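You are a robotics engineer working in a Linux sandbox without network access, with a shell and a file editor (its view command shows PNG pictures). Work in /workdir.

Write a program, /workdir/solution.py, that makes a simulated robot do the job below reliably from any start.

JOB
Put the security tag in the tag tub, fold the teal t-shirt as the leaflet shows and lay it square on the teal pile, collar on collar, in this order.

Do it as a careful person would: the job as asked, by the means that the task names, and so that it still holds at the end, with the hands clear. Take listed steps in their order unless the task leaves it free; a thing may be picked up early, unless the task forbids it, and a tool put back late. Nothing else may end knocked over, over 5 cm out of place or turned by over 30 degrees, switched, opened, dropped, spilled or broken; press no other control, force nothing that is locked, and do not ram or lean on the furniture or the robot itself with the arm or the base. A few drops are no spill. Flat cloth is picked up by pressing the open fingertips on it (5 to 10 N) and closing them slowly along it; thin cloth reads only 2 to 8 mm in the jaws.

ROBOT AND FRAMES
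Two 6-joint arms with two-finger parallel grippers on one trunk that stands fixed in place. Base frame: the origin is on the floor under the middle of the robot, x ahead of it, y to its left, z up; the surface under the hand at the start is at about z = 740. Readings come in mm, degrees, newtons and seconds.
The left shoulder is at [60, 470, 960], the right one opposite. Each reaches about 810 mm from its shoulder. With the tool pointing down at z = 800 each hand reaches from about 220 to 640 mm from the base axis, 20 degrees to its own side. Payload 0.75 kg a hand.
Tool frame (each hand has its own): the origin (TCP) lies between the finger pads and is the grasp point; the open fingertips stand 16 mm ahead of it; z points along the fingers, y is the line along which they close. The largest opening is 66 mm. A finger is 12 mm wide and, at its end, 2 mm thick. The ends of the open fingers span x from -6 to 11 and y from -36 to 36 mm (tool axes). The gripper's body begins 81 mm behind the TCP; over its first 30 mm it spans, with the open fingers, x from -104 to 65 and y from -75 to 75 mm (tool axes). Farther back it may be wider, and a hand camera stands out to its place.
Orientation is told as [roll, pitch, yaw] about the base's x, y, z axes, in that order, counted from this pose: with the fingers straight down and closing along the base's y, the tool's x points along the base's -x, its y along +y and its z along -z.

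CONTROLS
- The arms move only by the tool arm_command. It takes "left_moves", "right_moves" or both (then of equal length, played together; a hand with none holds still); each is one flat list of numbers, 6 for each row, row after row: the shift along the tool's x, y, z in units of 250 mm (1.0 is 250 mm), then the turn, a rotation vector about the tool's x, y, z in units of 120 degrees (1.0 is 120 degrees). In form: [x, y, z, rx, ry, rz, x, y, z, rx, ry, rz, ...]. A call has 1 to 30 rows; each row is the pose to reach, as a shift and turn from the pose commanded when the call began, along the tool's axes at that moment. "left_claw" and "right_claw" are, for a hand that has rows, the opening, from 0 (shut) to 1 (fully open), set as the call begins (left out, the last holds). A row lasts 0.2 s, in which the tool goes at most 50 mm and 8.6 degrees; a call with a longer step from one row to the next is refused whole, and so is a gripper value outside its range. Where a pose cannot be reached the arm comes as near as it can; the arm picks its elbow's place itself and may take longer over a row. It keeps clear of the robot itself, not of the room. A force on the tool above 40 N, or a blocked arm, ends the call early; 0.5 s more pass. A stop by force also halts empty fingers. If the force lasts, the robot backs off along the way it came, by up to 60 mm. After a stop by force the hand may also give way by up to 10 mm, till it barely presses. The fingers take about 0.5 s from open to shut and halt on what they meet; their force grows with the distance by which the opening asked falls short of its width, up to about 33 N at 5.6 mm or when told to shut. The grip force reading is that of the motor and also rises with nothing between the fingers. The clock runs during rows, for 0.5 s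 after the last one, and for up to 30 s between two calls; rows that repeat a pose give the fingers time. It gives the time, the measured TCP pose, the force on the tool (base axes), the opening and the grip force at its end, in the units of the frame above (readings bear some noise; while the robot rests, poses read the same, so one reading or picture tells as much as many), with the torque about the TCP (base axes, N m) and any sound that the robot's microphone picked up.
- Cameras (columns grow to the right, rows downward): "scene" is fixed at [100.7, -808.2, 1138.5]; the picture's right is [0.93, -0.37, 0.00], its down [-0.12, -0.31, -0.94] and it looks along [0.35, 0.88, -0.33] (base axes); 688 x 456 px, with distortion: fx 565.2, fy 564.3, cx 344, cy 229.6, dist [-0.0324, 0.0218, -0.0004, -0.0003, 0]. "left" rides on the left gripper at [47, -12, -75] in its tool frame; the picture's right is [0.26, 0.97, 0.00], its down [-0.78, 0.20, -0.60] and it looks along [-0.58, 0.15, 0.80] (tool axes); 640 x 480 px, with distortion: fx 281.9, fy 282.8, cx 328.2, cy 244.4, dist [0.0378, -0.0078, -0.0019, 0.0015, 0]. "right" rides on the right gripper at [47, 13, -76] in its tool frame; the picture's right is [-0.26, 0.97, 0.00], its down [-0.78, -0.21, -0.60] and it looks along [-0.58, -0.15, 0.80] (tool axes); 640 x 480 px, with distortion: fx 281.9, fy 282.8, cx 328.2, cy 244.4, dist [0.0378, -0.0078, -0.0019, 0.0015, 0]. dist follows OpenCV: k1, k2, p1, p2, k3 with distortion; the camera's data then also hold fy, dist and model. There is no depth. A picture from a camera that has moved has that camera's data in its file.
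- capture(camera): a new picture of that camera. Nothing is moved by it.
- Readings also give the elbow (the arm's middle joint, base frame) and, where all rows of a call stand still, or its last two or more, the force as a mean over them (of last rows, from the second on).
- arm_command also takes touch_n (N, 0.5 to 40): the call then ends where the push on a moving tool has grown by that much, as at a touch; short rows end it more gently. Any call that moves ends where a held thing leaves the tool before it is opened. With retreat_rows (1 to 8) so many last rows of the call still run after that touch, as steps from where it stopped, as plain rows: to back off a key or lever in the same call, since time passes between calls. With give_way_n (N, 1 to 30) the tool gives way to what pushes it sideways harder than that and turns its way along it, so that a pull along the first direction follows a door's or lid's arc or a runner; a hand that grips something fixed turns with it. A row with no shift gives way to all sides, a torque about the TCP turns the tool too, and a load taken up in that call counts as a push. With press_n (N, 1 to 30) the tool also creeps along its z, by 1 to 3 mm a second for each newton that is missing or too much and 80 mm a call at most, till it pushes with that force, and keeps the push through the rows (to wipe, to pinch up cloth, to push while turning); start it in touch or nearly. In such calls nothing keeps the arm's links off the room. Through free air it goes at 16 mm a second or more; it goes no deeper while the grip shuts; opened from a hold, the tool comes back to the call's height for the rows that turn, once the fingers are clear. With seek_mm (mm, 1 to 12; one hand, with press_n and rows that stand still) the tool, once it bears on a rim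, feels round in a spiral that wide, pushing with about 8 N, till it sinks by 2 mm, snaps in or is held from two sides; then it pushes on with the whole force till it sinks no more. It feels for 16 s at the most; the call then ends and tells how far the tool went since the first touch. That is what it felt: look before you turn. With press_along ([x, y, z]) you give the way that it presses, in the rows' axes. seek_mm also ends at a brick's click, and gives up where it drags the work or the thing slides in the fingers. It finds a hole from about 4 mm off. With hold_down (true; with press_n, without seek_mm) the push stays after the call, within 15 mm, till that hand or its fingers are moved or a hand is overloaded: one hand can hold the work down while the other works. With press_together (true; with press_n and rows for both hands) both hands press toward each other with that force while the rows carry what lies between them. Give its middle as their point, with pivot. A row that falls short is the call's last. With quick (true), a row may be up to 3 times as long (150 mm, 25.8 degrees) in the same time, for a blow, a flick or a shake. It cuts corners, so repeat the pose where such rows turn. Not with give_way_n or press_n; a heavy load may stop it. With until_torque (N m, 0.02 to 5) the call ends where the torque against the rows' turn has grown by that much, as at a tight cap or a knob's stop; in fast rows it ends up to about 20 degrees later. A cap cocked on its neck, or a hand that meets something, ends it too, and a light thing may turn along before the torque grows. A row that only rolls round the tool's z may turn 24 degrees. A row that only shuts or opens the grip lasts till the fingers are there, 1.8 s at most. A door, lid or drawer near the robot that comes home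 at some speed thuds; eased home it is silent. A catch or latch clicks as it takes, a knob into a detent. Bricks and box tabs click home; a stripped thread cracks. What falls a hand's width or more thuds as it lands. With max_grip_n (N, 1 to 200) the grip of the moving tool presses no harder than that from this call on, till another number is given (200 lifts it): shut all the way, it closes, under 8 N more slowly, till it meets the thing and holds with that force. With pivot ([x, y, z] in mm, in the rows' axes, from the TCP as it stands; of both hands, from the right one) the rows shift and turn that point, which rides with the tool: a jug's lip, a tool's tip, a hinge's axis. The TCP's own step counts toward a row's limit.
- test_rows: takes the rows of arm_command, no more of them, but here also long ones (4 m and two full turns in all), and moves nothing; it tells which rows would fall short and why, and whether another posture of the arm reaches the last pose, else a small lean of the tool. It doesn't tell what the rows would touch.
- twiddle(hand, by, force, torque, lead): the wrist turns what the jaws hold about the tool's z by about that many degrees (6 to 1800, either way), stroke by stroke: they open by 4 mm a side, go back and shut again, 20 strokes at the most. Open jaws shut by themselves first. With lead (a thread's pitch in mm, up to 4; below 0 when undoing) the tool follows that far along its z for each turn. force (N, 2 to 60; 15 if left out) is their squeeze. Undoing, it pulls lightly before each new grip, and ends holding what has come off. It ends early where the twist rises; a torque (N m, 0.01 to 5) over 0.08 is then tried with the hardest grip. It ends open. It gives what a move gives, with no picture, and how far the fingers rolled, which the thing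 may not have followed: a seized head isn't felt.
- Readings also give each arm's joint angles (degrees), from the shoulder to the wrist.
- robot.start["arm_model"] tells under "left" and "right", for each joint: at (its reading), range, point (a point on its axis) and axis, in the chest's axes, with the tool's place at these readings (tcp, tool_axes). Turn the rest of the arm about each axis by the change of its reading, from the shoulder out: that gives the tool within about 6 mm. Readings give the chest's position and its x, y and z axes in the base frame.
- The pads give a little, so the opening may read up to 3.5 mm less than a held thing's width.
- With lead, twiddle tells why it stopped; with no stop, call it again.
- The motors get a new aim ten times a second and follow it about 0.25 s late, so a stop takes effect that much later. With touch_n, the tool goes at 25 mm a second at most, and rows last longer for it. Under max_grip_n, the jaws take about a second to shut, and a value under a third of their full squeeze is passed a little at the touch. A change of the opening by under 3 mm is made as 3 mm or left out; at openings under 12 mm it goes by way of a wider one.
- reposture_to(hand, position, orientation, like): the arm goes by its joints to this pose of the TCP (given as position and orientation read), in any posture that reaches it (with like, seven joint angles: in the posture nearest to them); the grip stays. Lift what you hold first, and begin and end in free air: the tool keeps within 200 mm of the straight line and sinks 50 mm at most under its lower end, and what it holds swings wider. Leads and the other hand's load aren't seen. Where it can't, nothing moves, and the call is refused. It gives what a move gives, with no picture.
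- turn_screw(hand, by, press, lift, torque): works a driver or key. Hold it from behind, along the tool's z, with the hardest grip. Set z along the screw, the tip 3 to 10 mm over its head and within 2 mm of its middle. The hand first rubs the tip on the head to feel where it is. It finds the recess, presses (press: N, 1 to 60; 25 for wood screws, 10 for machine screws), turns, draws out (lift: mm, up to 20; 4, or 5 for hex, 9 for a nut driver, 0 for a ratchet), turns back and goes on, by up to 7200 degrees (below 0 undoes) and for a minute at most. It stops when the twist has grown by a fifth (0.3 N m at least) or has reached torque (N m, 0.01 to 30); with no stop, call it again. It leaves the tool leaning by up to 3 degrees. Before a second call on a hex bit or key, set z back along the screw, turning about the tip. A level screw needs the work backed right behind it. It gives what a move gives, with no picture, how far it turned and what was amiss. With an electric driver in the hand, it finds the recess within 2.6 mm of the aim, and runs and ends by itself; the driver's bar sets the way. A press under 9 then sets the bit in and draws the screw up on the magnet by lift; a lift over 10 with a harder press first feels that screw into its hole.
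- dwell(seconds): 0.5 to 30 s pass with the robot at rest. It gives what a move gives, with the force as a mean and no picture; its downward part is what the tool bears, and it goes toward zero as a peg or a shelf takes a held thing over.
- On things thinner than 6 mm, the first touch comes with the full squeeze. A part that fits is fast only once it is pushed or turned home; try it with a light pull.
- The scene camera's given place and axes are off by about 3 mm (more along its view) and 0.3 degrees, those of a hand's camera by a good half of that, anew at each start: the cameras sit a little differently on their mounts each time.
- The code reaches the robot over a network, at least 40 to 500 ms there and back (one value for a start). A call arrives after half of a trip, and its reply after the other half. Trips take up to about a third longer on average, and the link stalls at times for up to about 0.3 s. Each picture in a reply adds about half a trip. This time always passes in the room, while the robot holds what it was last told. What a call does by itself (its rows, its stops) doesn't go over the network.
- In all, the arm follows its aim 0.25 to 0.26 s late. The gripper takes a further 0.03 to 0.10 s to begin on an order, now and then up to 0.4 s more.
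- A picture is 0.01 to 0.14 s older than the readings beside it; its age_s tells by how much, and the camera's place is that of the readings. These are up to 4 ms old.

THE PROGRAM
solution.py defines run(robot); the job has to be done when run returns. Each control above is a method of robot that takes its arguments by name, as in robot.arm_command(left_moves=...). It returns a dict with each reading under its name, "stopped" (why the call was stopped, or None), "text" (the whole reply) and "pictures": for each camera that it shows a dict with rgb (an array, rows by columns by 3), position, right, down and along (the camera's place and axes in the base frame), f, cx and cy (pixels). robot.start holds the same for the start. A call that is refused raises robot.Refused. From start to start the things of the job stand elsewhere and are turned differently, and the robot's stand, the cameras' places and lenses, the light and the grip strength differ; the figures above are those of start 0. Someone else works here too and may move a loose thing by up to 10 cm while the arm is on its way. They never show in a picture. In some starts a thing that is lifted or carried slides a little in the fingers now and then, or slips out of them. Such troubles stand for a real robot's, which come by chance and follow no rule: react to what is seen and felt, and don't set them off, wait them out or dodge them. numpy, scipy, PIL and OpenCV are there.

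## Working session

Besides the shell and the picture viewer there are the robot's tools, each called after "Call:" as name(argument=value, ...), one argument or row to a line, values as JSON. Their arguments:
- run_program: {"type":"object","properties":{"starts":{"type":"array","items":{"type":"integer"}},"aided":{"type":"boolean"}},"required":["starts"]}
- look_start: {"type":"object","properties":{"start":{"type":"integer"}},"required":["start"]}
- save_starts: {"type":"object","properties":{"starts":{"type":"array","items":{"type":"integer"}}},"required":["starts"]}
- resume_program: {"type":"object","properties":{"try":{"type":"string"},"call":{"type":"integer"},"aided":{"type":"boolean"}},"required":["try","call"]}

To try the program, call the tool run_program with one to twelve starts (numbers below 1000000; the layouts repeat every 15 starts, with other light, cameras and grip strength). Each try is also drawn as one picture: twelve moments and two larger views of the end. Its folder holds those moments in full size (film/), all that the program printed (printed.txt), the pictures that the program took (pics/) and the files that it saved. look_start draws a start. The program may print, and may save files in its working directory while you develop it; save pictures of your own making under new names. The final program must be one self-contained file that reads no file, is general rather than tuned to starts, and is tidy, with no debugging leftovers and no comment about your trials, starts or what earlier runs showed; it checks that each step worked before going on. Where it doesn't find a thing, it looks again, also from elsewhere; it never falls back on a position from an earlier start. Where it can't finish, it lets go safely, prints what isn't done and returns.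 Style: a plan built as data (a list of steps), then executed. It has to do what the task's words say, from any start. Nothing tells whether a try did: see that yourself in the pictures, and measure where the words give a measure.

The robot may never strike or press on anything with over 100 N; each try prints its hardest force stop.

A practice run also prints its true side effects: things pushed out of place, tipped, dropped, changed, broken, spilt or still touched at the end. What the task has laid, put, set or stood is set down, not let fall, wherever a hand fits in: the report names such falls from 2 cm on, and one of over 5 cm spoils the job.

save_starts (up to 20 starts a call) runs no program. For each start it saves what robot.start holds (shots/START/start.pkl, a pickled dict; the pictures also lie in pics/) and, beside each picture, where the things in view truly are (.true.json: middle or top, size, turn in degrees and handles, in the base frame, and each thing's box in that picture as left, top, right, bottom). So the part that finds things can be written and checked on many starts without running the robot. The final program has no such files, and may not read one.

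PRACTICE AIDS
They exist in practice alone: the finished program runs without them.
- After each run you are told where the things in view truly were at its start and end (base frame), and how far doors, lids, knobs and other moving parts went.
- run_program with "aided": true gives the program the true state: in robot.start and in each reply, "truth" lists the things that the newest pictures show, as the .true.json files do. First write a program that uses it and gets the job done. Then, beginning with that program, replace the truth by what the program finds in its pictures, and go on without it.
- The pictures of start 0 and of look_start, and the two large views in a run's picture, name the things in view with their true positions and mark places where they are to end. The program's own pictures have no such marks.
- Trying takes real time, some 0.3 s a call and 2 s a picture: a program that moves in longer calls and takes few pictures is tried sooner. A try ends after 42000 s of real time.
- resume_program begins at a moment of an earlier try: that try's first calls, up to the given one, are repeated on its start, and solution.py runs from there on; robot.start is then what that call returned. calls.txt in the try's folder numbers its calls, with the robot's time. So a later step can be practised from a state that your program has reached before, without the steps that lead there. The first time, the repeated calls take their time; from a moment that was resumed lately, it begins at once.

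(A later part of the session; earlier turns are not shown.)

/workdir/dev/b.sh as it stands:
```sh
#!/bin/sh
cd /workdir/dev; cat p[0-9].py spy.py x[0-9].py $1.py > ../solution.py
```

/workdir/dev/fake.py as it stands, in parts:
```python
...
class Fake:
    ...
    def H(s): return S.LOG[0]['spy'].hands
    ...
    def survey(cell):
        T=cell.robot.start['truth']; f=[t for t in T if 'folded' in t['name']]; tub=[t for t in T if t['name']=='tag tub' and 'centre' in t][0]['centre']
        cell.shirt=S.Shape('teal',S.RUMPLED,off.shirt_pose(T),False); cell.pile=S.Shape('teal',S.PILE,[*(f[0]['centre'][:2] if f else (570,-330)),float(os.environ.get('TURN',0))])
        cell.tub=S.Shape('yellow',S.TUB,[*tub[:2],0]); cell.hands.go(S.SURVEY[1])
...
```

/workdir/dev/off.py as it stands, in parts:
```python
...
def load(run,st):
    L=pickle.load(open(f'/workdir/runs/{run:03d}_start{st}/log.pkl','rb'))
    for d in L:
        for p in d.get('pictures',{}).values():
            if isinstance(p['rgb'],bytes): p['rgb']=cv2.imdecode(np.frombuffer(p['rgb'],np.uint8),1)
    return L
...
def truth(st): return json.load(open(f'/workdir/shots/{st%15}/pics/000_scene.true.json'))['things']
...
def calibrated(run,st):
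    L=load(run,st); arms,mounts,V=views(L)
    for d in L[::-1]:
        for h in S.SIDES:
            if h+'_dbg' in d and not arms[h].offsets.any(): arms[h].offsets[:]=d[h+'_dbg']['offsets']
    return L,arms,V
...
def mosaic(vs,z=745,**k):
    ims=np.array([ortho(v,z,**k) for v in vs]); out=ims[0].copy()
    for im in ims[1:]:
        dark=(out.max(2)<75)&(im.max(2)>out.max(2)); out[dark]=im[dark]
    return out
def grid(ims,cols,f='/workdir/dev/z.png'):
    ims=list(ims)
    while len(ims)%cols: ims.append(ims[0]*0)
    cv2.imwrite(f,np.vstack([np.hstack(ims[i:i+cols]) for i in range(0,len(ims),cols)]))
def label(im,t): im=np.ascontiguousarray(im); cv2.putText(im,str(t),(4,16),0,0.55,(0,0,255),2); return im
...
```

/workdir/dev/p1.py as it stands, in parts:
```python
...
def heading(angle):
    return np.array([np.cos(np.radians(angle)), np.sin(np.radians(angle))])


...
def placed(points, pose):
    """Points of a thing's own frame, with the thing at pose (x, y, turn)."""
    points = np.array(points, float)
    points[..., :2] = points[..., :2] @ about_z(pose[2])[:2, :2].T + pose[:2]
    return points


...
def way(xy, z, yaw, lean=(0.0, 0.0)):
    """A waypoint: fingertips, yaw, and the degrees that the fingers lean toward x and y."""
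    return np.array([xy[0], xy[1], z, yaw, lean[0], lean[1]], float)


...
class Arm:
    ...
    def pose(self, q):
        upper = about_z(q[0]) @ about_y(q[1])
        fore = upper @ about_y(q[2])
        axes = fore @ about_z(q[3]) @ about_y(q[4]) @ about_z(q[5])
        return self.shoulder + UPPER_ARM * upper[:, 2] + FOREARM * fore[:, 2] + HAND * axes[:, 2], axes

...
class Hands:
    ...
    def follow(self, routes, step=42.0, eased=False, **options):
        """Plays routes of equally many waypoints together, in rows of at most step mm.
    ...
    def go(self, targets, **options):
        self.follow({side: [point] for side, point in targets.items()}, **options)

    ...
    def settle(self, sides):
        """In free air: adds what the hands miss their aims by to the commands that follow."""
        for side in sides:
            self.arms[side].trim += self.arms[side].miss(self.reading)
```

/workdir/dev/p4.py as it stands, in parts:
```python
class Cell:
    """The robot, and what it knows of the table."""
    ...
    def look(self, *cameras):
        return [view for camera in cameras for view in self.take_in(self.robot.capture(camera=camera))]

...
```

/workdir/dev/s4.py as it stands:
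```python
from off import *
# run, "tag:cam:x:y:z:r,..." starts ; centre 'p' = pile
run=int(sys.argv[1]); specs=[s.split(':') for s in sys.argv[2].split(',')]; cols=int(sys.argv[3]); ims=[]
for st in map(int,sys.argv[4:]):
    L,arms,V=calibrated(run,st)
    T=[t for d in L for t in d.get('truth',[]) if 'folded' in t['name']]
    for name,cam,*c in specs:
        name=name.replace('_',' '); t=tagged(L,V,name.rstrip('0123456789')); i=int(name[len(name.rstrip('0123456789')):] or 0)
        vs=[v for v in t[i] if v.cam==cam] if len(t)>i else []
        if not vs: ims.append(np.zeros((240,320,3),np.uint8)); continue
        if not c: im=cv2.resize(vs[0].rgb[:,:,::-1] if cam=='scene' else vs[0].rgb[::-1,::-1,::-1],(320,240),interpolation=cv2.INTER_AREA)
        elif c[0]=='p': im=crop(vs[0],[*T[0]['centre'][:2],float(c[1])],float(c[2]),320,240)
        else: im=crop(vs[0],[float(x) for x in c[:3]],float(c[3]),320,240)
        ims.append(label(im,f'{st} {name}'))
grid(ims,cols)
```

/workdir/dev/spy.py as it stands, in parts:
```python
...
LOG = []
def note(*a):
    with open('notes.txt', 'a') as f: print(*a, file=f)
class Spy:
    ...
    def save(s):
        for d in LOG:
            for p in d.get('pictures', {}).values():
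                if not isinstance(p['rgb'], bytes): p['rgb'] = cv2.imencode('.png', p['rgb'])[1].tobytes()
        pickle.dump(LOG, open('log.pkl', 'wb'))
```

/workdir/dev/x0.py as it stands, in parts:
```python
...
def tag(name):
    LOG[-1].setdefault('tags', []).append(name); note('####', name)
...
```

```bash
cd /workdir/dev; cat > e12.py <<'E'
def piles():
    for d in LOG[::-1]:
        t = [(*t['centre'], t['yaw'] + 90, t['tilt']) for t in d.get('truth', []) if 'folded' in t['name']]
        if t: return np.array(sorted(t, key=lambda t: t[2]))
def run(robot):
    robot = Spy(robot); cell = Cell(robot); H = robot.hands = cell.hands; R = cell.arms['right']
    try:
        survey(cell); P = cell.pile.pose.copy(); note('   pile', P, piles())
        for s, length in ((1, 130), (-1, 130)):
            at = lambda d, z: way(placed((0, s * d), P), z, P[2] + 90, 15 * heading(P[2] + 90 * s))
            H.follow({'right': [at(-125, 900), at(-125, 770)]}, opening=66); H.settle(['right'])
            H.go({'right': at(-115, 750)}, step=15); cell.look('scene', 'right'); tag('before')
            for d in (-80, -94 + length / 2, -94 + length):
                H.go({'right': at(d, 750)}, step=12); cell.look('scene'); tag('push'); note(piles())
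            H.follow({'right': [at(-120 + length, 755), at(-120 + length, 900)]})
            P[:2] += s * length * heading(P[2] + 90)
        cell.look('scene'); note(piles())
    except Trouble as e: note('TROUBLE', e)
    except robot.Refused as e: note('REFUSED', e)
    finally: robot.save()
E
./b.sh e12; cat fake.py | head -60
```

```text
"""kinematic stand-in for dry runs"""
import sys,pickle,numpy as np,importlib.util,os,time
spec=importlib.util.spec_from_file_location('sol','/workdir/solution.py'); S=importlib.util.module_from_spec(spec); spec.loader.exec_module(S)
sys.path.insert(0,'/workdir/dev'); import off
from scipy.spatial.transform import Rotation as Rot
class Fake:
    class Refused(Exception): pass
    def __init__(s,st):
        s.n=st; s.start=pickle.load(open(f'/workdir/shots/{st}/start.pkl','rb')); s.start['truth']=off.truth(st); s.pics=s.start['pictures']
        s.st={k:v for k,v in s.start.items() if k not in('pictures',)}; s.st.update(stopped=None,text=''); s.arms={h:S.Arm(h,s.start) for h in S.SIDES}; s.bad=set()
    def say(s,*a):
        key=a[:2]+(len(S.LOG),)
        if key not in s.bad: s.bad.add(key); print('  call',len(S.LOG),*a)
    def arm_command(s,**kw):
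        starts={h:a.command for h,a in s.arms.items()}
        for h,a in s.arms.items():
            if h+'_moves' not in kw: continue
            rows=np.array(kw[h+'_moves']).reshape(-1,6); p0,R0=a.command; lp,lR=p0,R0
            for r in rows:
                p=p0+R0@r[:3]*250; R=R0@S.rotation(r[3:]*120)
                d,t=np.linalg.norm(p-lp),np.linalg.norm(S.rotation_vector(R@lR.T))
                if d>50 or t>8.6: s.say('STEP',h,d,t,p)
                q=a.joints(p,R)
                if q[1]>81 or q[4]>125 or q[4]<12 or abs(q[3])>95 or q[2]<16 or abs(q[5])>172: s.say('JOINT',h,q.round(),p.round())
                for c in ([x,y,z] for x in(-104,65) for y in(-75,75) for z in(-81,-111)):
                    w=p+R@c
                    if w[2]<745 or (w[0]<150 and w[2]<840): s.say('BODY',h,w.round(),p.round())
                lp,lR=p,R
            a.command=(p,R); p,R=a.pose(a.joints(p,R)-S.JOINT_FRICTION*s.H().arms[h].play)
            s.st[h+'_position']=list(p); s.st[h+'_orientation']=list(Rot.from_matrix(R@S.DOWN).as_euler('xyz',degrees=True))
            if h+'_claw' in kw: s.st[h+'_grip_width']=max(3.5,kw[h+'_claw']*66)
        s.gap(kw,starts)
        s.st['time']+=len(rows)*.2+.8
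        return dict(s.st)
    def gap(s,kw,starts):
        box=lambda x,y,z: np.array([[a,b,c] for a in np.linspace(*x,5) for b in np.linspace(*y,5) for c in np.linspace(*z,4)])
        B=np.vstack([box((-35,35),(-75,75),(-81,-111)),box((-112,-35),(-26,26),(-90,-160)),box((35,65),(-25,25),(-70,-115)),box((-30,30),(-30,30),(-111,-230))])
        n=max(len(kw.get(h+'_moves',[]))//6 for h in S.SIDES); best=999
        for i in range(n):
            W=[]
            for h in S.SIDES:
                r=np.array(kw[h+'_moves']).reshape(-1,6)[i] if h+'_moves' in kw else np.zeros(6); p0,R0=starts[h]; W.append(p0+R0@r[:3]*250+B@(R0@S.rotation(r[3:]*120)).T)
            D=np.linalg.norm(W[0][:,None]-W[1],axis=2)
            if D.min()<best: best=D.min(); k=np.unravel_index(D.argmin(),D.shape)
        if best<15 and len(S.LOG)>8: s.say('GAP',round(best),[('rail','blob','knob','wrist')[j//100] for j in k],W[0][k[0]].round())
        if n==30: s.say('LONG','')
    def H(s): return S.LOG[0]['spy'].hands
    def capture(s,camera):
        return dict(text='',pictures={},truth=[dict(name='x',neck=[508,-136,742],own_corners=[[340,294,742]])]) if 0 else dict(text="",pictures={},truth=[dict(name='x',own_corners=[[340,60,742]]*2)])
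if __name__=='__main__':
    init=S.Spy.__init__
    def i2(s,r): init(s,r); S.LOG[0]['spy']=s
    S.Spy.__init__=i2; S.Spy.save=lambda s:None; S.fit=lambda *a,**k:None
    os.makedirs('/tmp/fk',exist_ok=True); os.chdir('/tmp/fk')
    PILES={2:(570,-330,0),}
    def survey(cell):
        T=cell.robot.start['truth']; f=[t for t in T if 'folded' in t['name']]; tub=[t for t in T if t['name']=='tag tub' and 'centre' in t][0]['centre']
        cell.shirt=S.Shape('teal',S.RUMPLED,off.shirt_pose(T),False); cell.pile=S.Shape('teal',S.PILE,[*(f[0]['centre'][:2] if f else (570,-330)),float(os.environ.get('TURN',0))])
        cell.tub=S.Shape('yellow',S.TUB,[*tub[:2],0]); cell.hands.go(S.SURVEY[1])
    def poly(P,pose):
```

Call:
run_program(
  starts=[3],
  aided=true,
)

```text
start 3: the program ran to its end; ended at 33 s after 29 calls; force stops 0; side effects: none; picture: runs/013_start3/film.png
truly, at the start (base frame, mm): security tag middle [327.0, 425.0, 751.0], turned 36.0 degrees; tag tub top [269.0, -329.0, 744.0], turned -92.0 degrees; teal t-shirt middle [442.0, 114.0, 744.0], its own corners (two of the hem, then the upper outer ends) [[229.0, 269.0, 746.0], [533.0, 138.0, 747.0], [569.0, -137.0, 743.0], [474.0, 356.0, 741.0]], the middle of its top edge [607.0, 126.0, 742.0], 75% lying open; tag tub middle [269.0, -329.0, 760.0], turned -92.0 degrees; folded teal t-shirt middle [500.0, -337.0, 792.0], turned -68.0 degrees
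truly, at the end (base frame, mm): security tag middle [327.0, 425.0, 751.0], turned 36.0 degrees; tag tub top [269.0, -329.0, 744.0], turned -92.0 degrees; teal t-shirt middle [442.0, 115.0, 744.0], its own corners (two of the hem, then the upper outer ends) [[229.0, 269.0, 746.0], [533.0, 138.0, 747.0], [566.0, -135.0, 741.0], [474.0, 356.0, 741.0]], the middle of its top edge [607.0, 126.0, 742.0], 75% lying open; folded teal t-shirt middle [501.0, -337.0, 792.0], turned -71.0 degrees; folded teal t-shirt middle [507.0, -337.0, 771.0], turned -69.0 degrees; folded teal t-shirt middle [503.0, -337.0, 750.0], turned -70.0 degrees; tag tub middle [269.0, -329.0, 760.0], turned -92.0 degrees; folding leaflet middle [815.0, -40.0, 873.0], turned -87.0 degrees
```

```bash
cd /workdir/dev; grep -v SHIRT ../runs/013_start3/notes.txt | cut -c1-170 | tail -62; python s4.py 13 "before:scene,push0:scene,push1:scene,push2:scene,before1:scene,push3:scene,push4:scene,push5:scene" 4 3
```

```text
  1 t=1.9 w=1 r n=6 at=[ 259.5 -262.8 1115.2    0.2   -0.1    0.1] miss=[ 0.5  2.8 -0.2] F=[4.8 6.4 4.9] g=66.0 gf=0.1 
  2 capture {'camera': 'left'}
  3 capture {'camera': 'right'}
  4 t=5.4 w=8 l n=11 at=[ 401.1  330.3 1098.2  -79.7    0.    -0. ] miss=[-1.1 -0.3  1.8] F=[-10.5   3.5  -7.2] g=66.0 gf=0.0 
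  4 t=5.4 w=8 r n=11 at=[ 398.2 -330.6 1098.2   80.    -0.6    0.6] miss=[1.6 0.8 1.8] F=[-8.1 -1.9 -4.8] g=66.0 gf=0.1 
  5 capture {'camera': 'left'}
  6 capture {'camera': 'right'}
   pile [ 494.4 -337.    22.2] [[ 501. -340.  750.   21.    0.]
 [ 503. -334.  771.   23.    0.]
 [ 500. -337.  792.   22.    0.]]
  7 t=9.8 w=16 r n=11 at=[ 537.5 -449.3  764.2  112.    -6.4   15.2] miss=[ 3.8 -3.1  5.9] F=[ 1.  -1.2  3. ] g=66.0 gf=0.0 
  8 t=10.9 w=17 r n=2 at=[ 538.1 -440.2  750.6  112.6   -5.7   14.2] miss=[-0.4 -3.2 -0.6] F=[1.3 0.  3.4] g=66.0 gf=0.1 
  9 capture {'camera': 'scene'}
 10 capture {'camera': 'right'}
#### before
 11 t=13.1 w=25 r n=4 at=[ 524.4 -412.6  746.7  111.8   -6.    13.9] miss=[0.  1.6 3.3] F=[13.  -2.2 -4.9] g=66.0 gf=0.0 
 12 capture {'camera': 'scene'}
#### push
[[ 496. -327.  750.   22.    0.]
 [ 498. -320.  771.   25.    0.]
 [ 493. -320.  792.   23.    0.]]
 13 t=15.3 w=32 r n=6 at=[ 504.2 -367.7  748.1  111.7   -5.8   13.7] miss=[1.1 3.8 1.9] F=[12.5 -0.5 -7. ] g=66.0 gf=0.1 
 14 capture {'camera': 'scene'}
#### push
[[ 478. -282.  750.   23.    0.]
 [ 480. -276.  771.   26.    0.]
 [ 475. -274.  792.   23.    0.]]
 15 t=17.7 w=46 r n=7 at=[ 480.7 -307.8  750.1  111.9   -5.7   13.2] miss=[ 0.1  3.9 -0.2] F=[10.9  0.7 -6.1] g=66.0 gf=0.1 
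 16 capture {'camera': 'scene'}
#### push
[[ 454. -222.  750.   23.    0.]
 [ 456. -216.  771.   26.    0.]
 [ 452. -214.  792.   23.    0.]]
 17 t=19.8 w=57 r n=5 at=[ 492.1 -328.   899.1  112.3   -5.9   13.3] miss=[-1.6  0.1  0.9] F=[ 1.   0.  -5.2] g=66.0 gf=0.1 
 18 t=22.5 w=59 r n=10 at=[ 400.8 -102.8  776.3  112.3    6.   -15. ] miss=[-2.5  1.7 -6.2] F=[1.1 1.7 3.5] g=66.0 gf=0.0 
 19 t=23.6 w=59 r n=2 at=[ 402.1 -109.6  750.2  112.1    6.   -14. ] miss=[-0.  -0.5 -0.2] F=[0.2 1.6 2.8] g=66.0 gf=0.0 
 20 capture {'camera': 'scene'}
 21 capture {'camera': 'right'}
#### before
 22 t=25.7 w=71 r n=4 at=[ 411.4 -142.1  743.4  112.3    5.4  -14.1] miss=[ 3.7 -0.4  6.7] F=[ 8.4 10.4 -6.5] g=66.0 gf=0.1 
 23 capture {'camera': 'scene'}
#### push
[[ 459. -233.  750.   20.    0.]
 [ 462. -232.  771.   21.    0.]
 [ 457. -233.  792.   19.    0.]]
 24 t=27.9 w=81 r n=6 at=[ 429.8 -186.8  745.8  112.4    5.3  -13.9] miss=[ 4.5 -2.9  4.2] F=[ 7.5  9.9 -5.5] g=66.0 gf=0.1 
 25 capture {'camera': 'scene'}
#### push
[[ 478. -278.  750.   20.    0.]
 [ 481. -277.  771.   21.    0.]
 [ 476. -278.  792.   19.    0.]]
 26 t=30.3 w=89 r n=7 at=[ 454.3 -246.2  744.5  112.3    5.   -13.6] miss=[ 4.4 -3.6  5.4] F=[ 7.9  7.4 -6.2] g=66.0 gf=0.1 
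 27 capture {'camera': 'scene'}
#### push
[[ 503. -337.  750.   20.    0.]
 [ 507. -336.  771.   21.    0.]
 [ 501. -337.  792.   19.    0.]]
 28 t=32.4 w=94 r n=5 at=[ 448.7 -224.2  895.9  112.2    5.2  -13.9] miss=[ 0.3 -1.7  4.1] F=[-0.4  0.4 -6.9] g=66.0 gf=0.0 
 29 capture {'camera': 'scene'}
[[ 503. -337.  750.   20.    0.]
 [ 507. -337.  771.   21.    0.]
 [ 501. -337.  792.   19.    0.]]
```

View /workdir/dev/z.png

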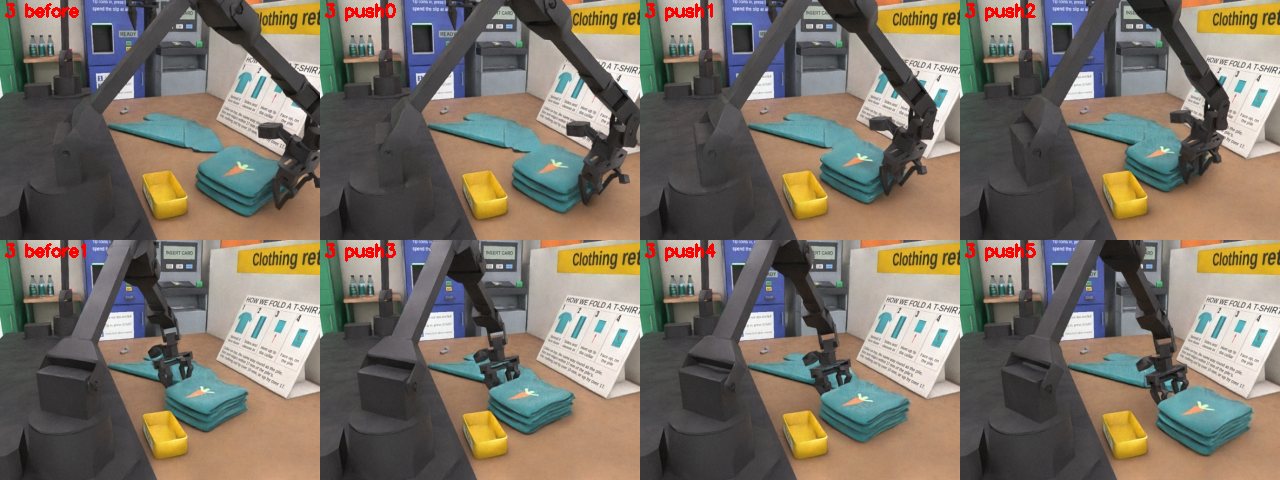

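```bash
cd /workdir/dev; cat > u2.py <<'E'
from off import *
import pickle,glob,json
D={}
for f in sorted(glob.glob('/workdir/runs/0*_start*/log.pkl')):
    k=int(f.split('start')[1].split('/')[0])%15
    if k in D and len(D[k])==3: continue
    L=pickle.load(open(f,'rb'))
    for d in L[:40]:
        for t in d.get('truth',[]):
            if 'centre' not in t: continue
            n={'folding leaflet':'leaf','tag tub':'tub','folded teal t-shirt':'pile'}.get(t['name'])
            if n and not (n=='pile' and t['centre'][2]<785): D.setdefault(k,{}).setdefault(n,(t['centre'],t['size'],t['yaw']))
for k in range(15):
    for t in truth(k):
        n={'folding leaflet':'leaf','tag tub':'tub','folded teal t-shirt':'pile'}.get(t['name'])
        if n and 'centre' in t and not (n=='pile' and t['centre'][2]<785): D.setdefault(k,{}).setdefault(n,(t['centre'],t['size'],t['yaw']))
    print(k,D[k].get('leaf'))
pickle.dump(D,open('things.pkl','wb'))
ims=[]
for k in range(15):
    fs=sorted(glob.glob(f'/workdir/runs/0*_start{k}/log.pkl')); fs=[f for f in fs if int(f[14:17])>=7] or fs
    if not fs: continue
    run=int(fs[-1][14:17]); L,arms,V=calibrated(run,k); vs=[v for v in V if v.cam!='scene' and 0<v.n<=6]
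    im=mosaic([vs[i] for i in (3,2,1,0)],741,x0=150,x1=900,y0=-620,y1=480,s=.35); im=np.ascontiguousarray(im)
    for n,(c,s,yaw) in D[k].items():
        q=S.placed(np.array([[1,1],[1,-1],[-1,-1],[-1,1]])*np.array(s[:2])/2,np.array([c[0],c[1],yaw]))
        cv2.polylines(im,[np.c_[(480-q[:,1])*.35,(900-q[:,0])*.35].astype(np.int32)],True,(0,0,255),1)
    ims.append(label(im,k))
grid(ims,5)
E
python u2.py
```

```text
0 ([851.0, 96.0, 873.0], [420.0, 193.0, 265.0], -87.0)
1 ([762.0, -4.0, 873.0], [420.0, 193.0, 265.0], -89.0)
2 ([811.0, -94.0, 873.0], [420.0, 193.0, 265.0], -88.0)
3 ([815.0, -40.0, 873.0], [420.0, 193.0, 265.0], -87.0)
4 ([762.0, 54.0, 873.0], [420.0, 193.0, 265.0], -88.0)
5 ([738.0, -92.0, 873.0], [420.0, 193.0, 265.0], -89.0)
6 ([791.0, -53.0, 873.0], [420.0, 193.0, 265.0], -96.0)
7 ([842.0, -14.0, 873.0], [420.0, 193.0, 265.0], -87.0)
8 ([826.0, -16.0, 873.0], [420.0, 193.0, 265.0], -88.0)
9 ([708.0, 44.0, 873.0], [420.0, 193.0, 265.0], -89.0)
10 ([748.0, -9.0, 873.0], [420.0, 193.0, 265.0], -91.0)
11 ([724.0, -41.0, 873.0], [420.0, 193.0, 265.0], -95.0)
12 ([805.0, -153.0, 873.0], [420.0, 193.0, 265.0], -90.0)
13 ([766.0, 49.0, 873.0], [420.0, 193.0, 265.0], -94.0)
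14 ([742.0, 157.0, 873.0], [420.0, 193.0, 265.0], -97.0)
```

View /workdir/dev/z.png

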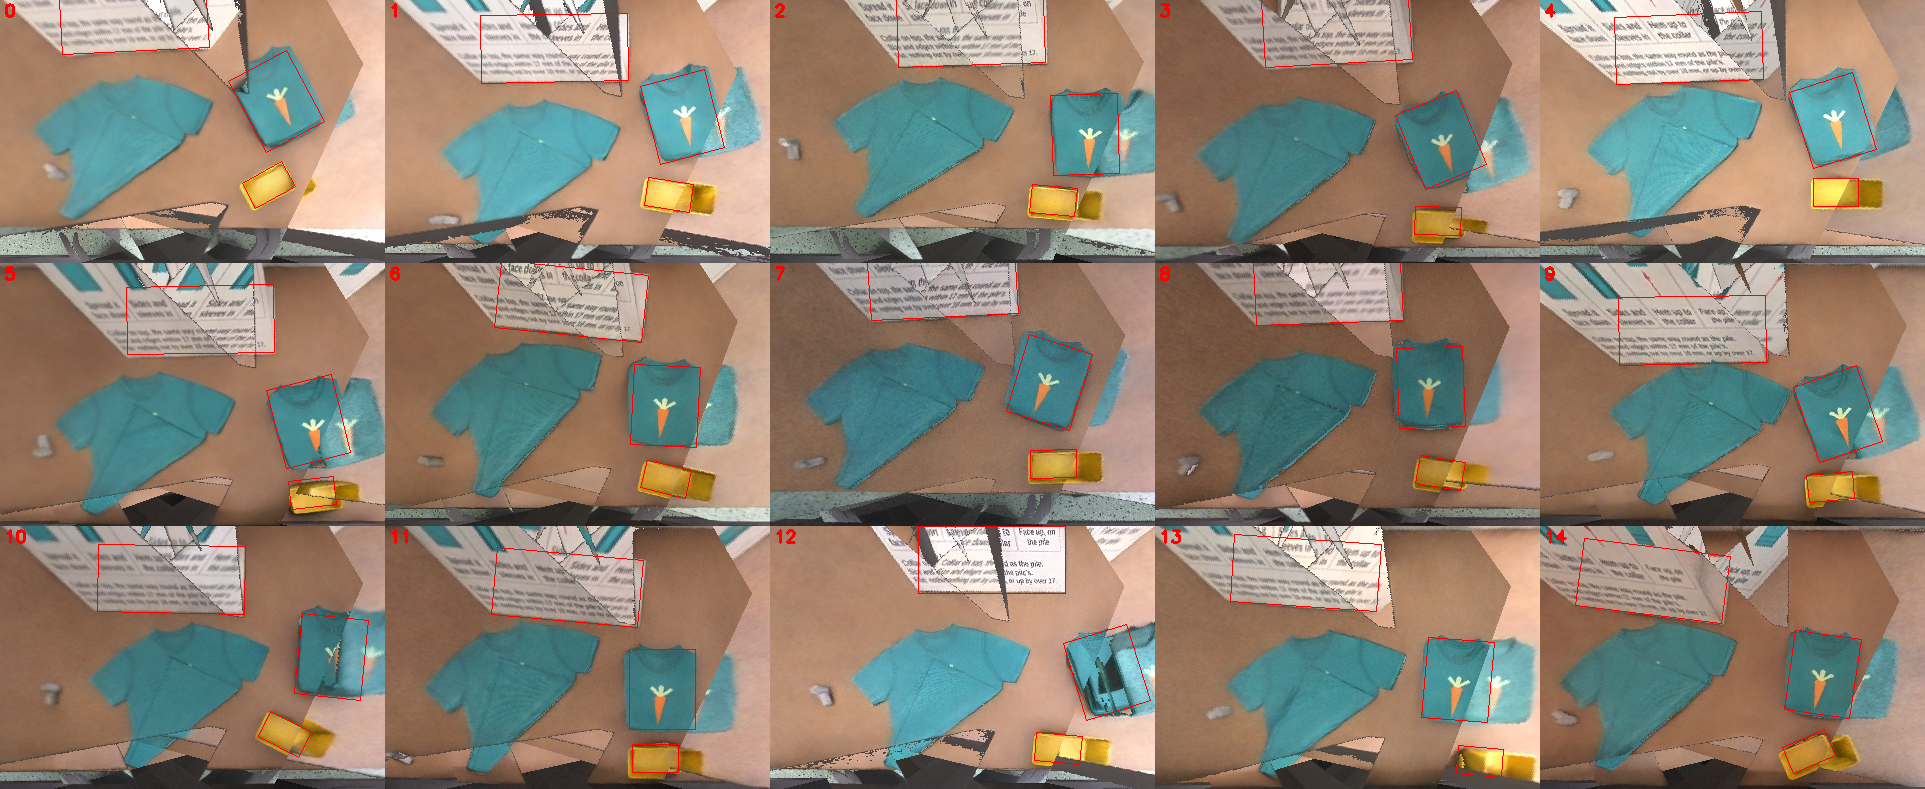

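```bash
cd /workdir/dev; sed -n 60,200p fake.py; cat b.sh; grep -n -B8 "ov packet" ../runs/012_start3/notes.txt | cut -c1-150; grep -A3 "ov packet" ../runs/012_start*/notes.txt | grep "  packet"; grep "hem at\|  strip" ../runs/012_start*/notes.txt
```

```text
    def poly(P,pose):
        P=S.placed(np.array(P,float)[:,:2],pose); return np.vstack([np.linspace(a,b,int(np.linalg.norm(b-a)/2)+2) for a,b in zip(P,np.roll(P,-1,0))])
    def view_shirt(cell,name,x,ys,z=0):
        cell.look_from({'left': S.way((x, ys[0]), 1090, 0), 'right': S.way((x, ys[1]), 1090, 0)})
        return poly(*{'half':(S.outline(S.FOLDED_SIDE,S.OPEN_SIDE),[344,-51,-90]),'strip':(S.outline(S.FOLDED_SIDE,S.FOLDED_SIDE),[345,-14,-92]),
         'packet':(S.outline(S.PACKET_SIDE,S.PACKET_SIDE),[345,-30,88]),'turned':(S.outline(S.PACKET_SIDE,S.PACKET_SIDE),[375,-65,-75])}[name])
    S.view_shirt=view_shirt; S.silhouette=lambda c,v,z: poly(S.outline(S.FOLDED_SIDE,S.OPEN_SIDE),[335,-14,-90])
    S.survey=survey; S.move_tag=lambda c:None
    for st in sys.argv[1:]:
        open('notes.txt','w'); S.LOG.clear(); t=time.time(); S.run(Fake(int(st))); n=open('notes.txt').read().splitlines(); print(st,'cpu',round(time.time()-t,1),[l for l in n if 'TROUBLE' in l],[l for l in n if ' t=' in l][-1][:14])
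#!/bin/sh
cd /workdir/dev; cat p[0-9].py spy.py x[0-9].py $1.py > ../solution.py
168- 94 t=152.7 w=1187 l n=5 at=[ 281.8  224.1  927.1 -184.7   -7.3   -0.8] miss=[ 3.5  4.1 -3.1] F=[ 6.2 -6.5 -0.7] g=22.4 gf=0.1 
169- 94 t=152.7 w=1187 r n=5 at=[ 440.9 -121.   934.    -0.2  -14.7    0.1] miss=[-1.   1.1  6.1] F=[16.4 14.7  2.2] g=22.1 gf=0.1 
170- 95 t=158.4 w=1191 l n=24 at=[ 275.9  126.9 1092.1   -0.1   -0.2   -0.3] miss=[ 4.1  3.  -2.1] F=[-4.7  9.2 -6.4] g=65.6 gf=0.0 
171- 95 t=158.4 w=1191 r n=24 at=[ 282.5 -171.3 1088.8   -0.1   -0.1   -0.2] miss=[-2.5  1.3  1.2] F=[6.7 8.8 4.3] g=66.0 gf=0.0 
172- 96 capture {'camera': 'left'}
173- 97 capture {'camera': 'right'}
174- 98 capture {'camera': 'scene'}
175-    SHIRT [[328.0, 30.0, 750.0], [391.0, 24.0, 757.0], [384.0, -72.0, 749.0], [363.0, -60.0, 765.0]] neck [366.0, 38.0, 747.0] top 781.0 open 0.27
176:#### ov packet
../runs/012_start0/notes.txt-   packet [352.3  10.4  80.9] 207.6942733997709 [173.8 198.1]
../runs/012_start1/notes.txt-   packet [361.6  11.2  87.8] 205.3127422686709 [168.1 177.3]
../runs/012_start13/notes.txt-   packet [339.9   0.   85.5] 199.19790767757885 [193.7 178.5]
../runs/012_start2/notes.txt-   packet [323.6 -16.6  81.2] 205.73770567225924 [161.3 184.6]
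../runs/012_start3/notes.txt-   packet [338.6 -64.5  88.9] 211.13323847438713 [191.3 171.2]
../runs/012_start4/notes.txt-   packet [341.9 -56.6  83.7] 202.97814534332474 [189.9 183.8]
../runs/012_start5/notes.txt-   packet [347.8  20.   84.1] 205.80500849382418 [169.6 198.2]
../runs/012_start7/notes.txt-   packet [342.  -21.   93.8] 214.0777443875465 [191.1 187.5]
../runs/012_start9/notes.txt-   packet [334.6 -35.7  80.3] 200.56993375414945 [186.2 186.8]
../runs/012_start0/notes.txt:   strip [360.9 110.7 -95.3] 421.1630326192455 [181.7 185.7] [94.6 96.5] [208.4 201.9]
../runs/012_start0/notes.txt:   hem at -155.9434997463788
../runs/012_start1/notes.txt:   strip [359.1 115.  -95.6] 421.7909957515784 [175.1 179.3] [94.5 88.8] [214.4 203. ]
../runs/012_start1/notes.txt:   hem at -153.57314239910204
../runs/012_start13/notes.txt:   strip [351.9 114.3 -93.9] 412.7060058684368 [177.9 174.8] [89.1 86.1] [213.9 203.3]
../runs/012_start13/notes.txt:   hem at -163.32761560860675
../runs/012_start2/notes.txt:   strip [343.4 110.2 -95.8] 414.62263073730264 [170.8 170.1] [90.9 83.9] [222.2 201.4]
../runs/012_start2/notes.txt:   hem at -147.09853349517832
../runs/012_start3/notes.txt:   strip [353.9 105.7 -94.7] 422.76046730895814 [180.1 181.5] [90.4 91.4] [212.5 204.5]
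../runs/012_start3/notes.txt:   hem at -98.88901115361762
../runs/012_start4/notes.txt:   strip [362.2 118.1 -94.9] 422.5085595626167 [186.7 192.7] [98.9 96.5] [212.4 203.1]
../runs/012_start4/notes.txt:   hem at -91.68718744969686
../runs/012_start5/notes.txt:   strip [360.5 115.  -94.6] 425.2504292479628 [181.2 193.8] [98.7 98. ] [205.1 208.1]
../runs/012_start5/notes.txt:   hem at -159.437115093597
../runs/012_start6/notes.txt:   strip [353.1 112.4 -95.6] 421.5126212193231 [184.  182.1] [91.3 90.8] [211.2 202.5]
../runs/012_start7/notes.txt:   strip [351.  113.6 -93.2] 425.2325977287842 [173.3 175.5] [88.8 89.5] [219.2 210.6]
../runs/012_start7/notes.txt:   hem at -156.26676183768362
../runs/012_start8/notes.txt:   strip [357.  116.7 -95.7] 416.64018380029273 [179.1 178.4] [91.3 88.4] [214.5 203.1]
../runs/012_start8/notes.txt:   hem at -185.34765713788508
../runs/012_start9/notes.txt:   strip [358.5 127.9 -94.9] 422.5106535594633 [180.8 177.5] [90.  88.4] [219.8 207.4]
../runs/012_start9/notes.txt:   hem at -117.22144813266299
```

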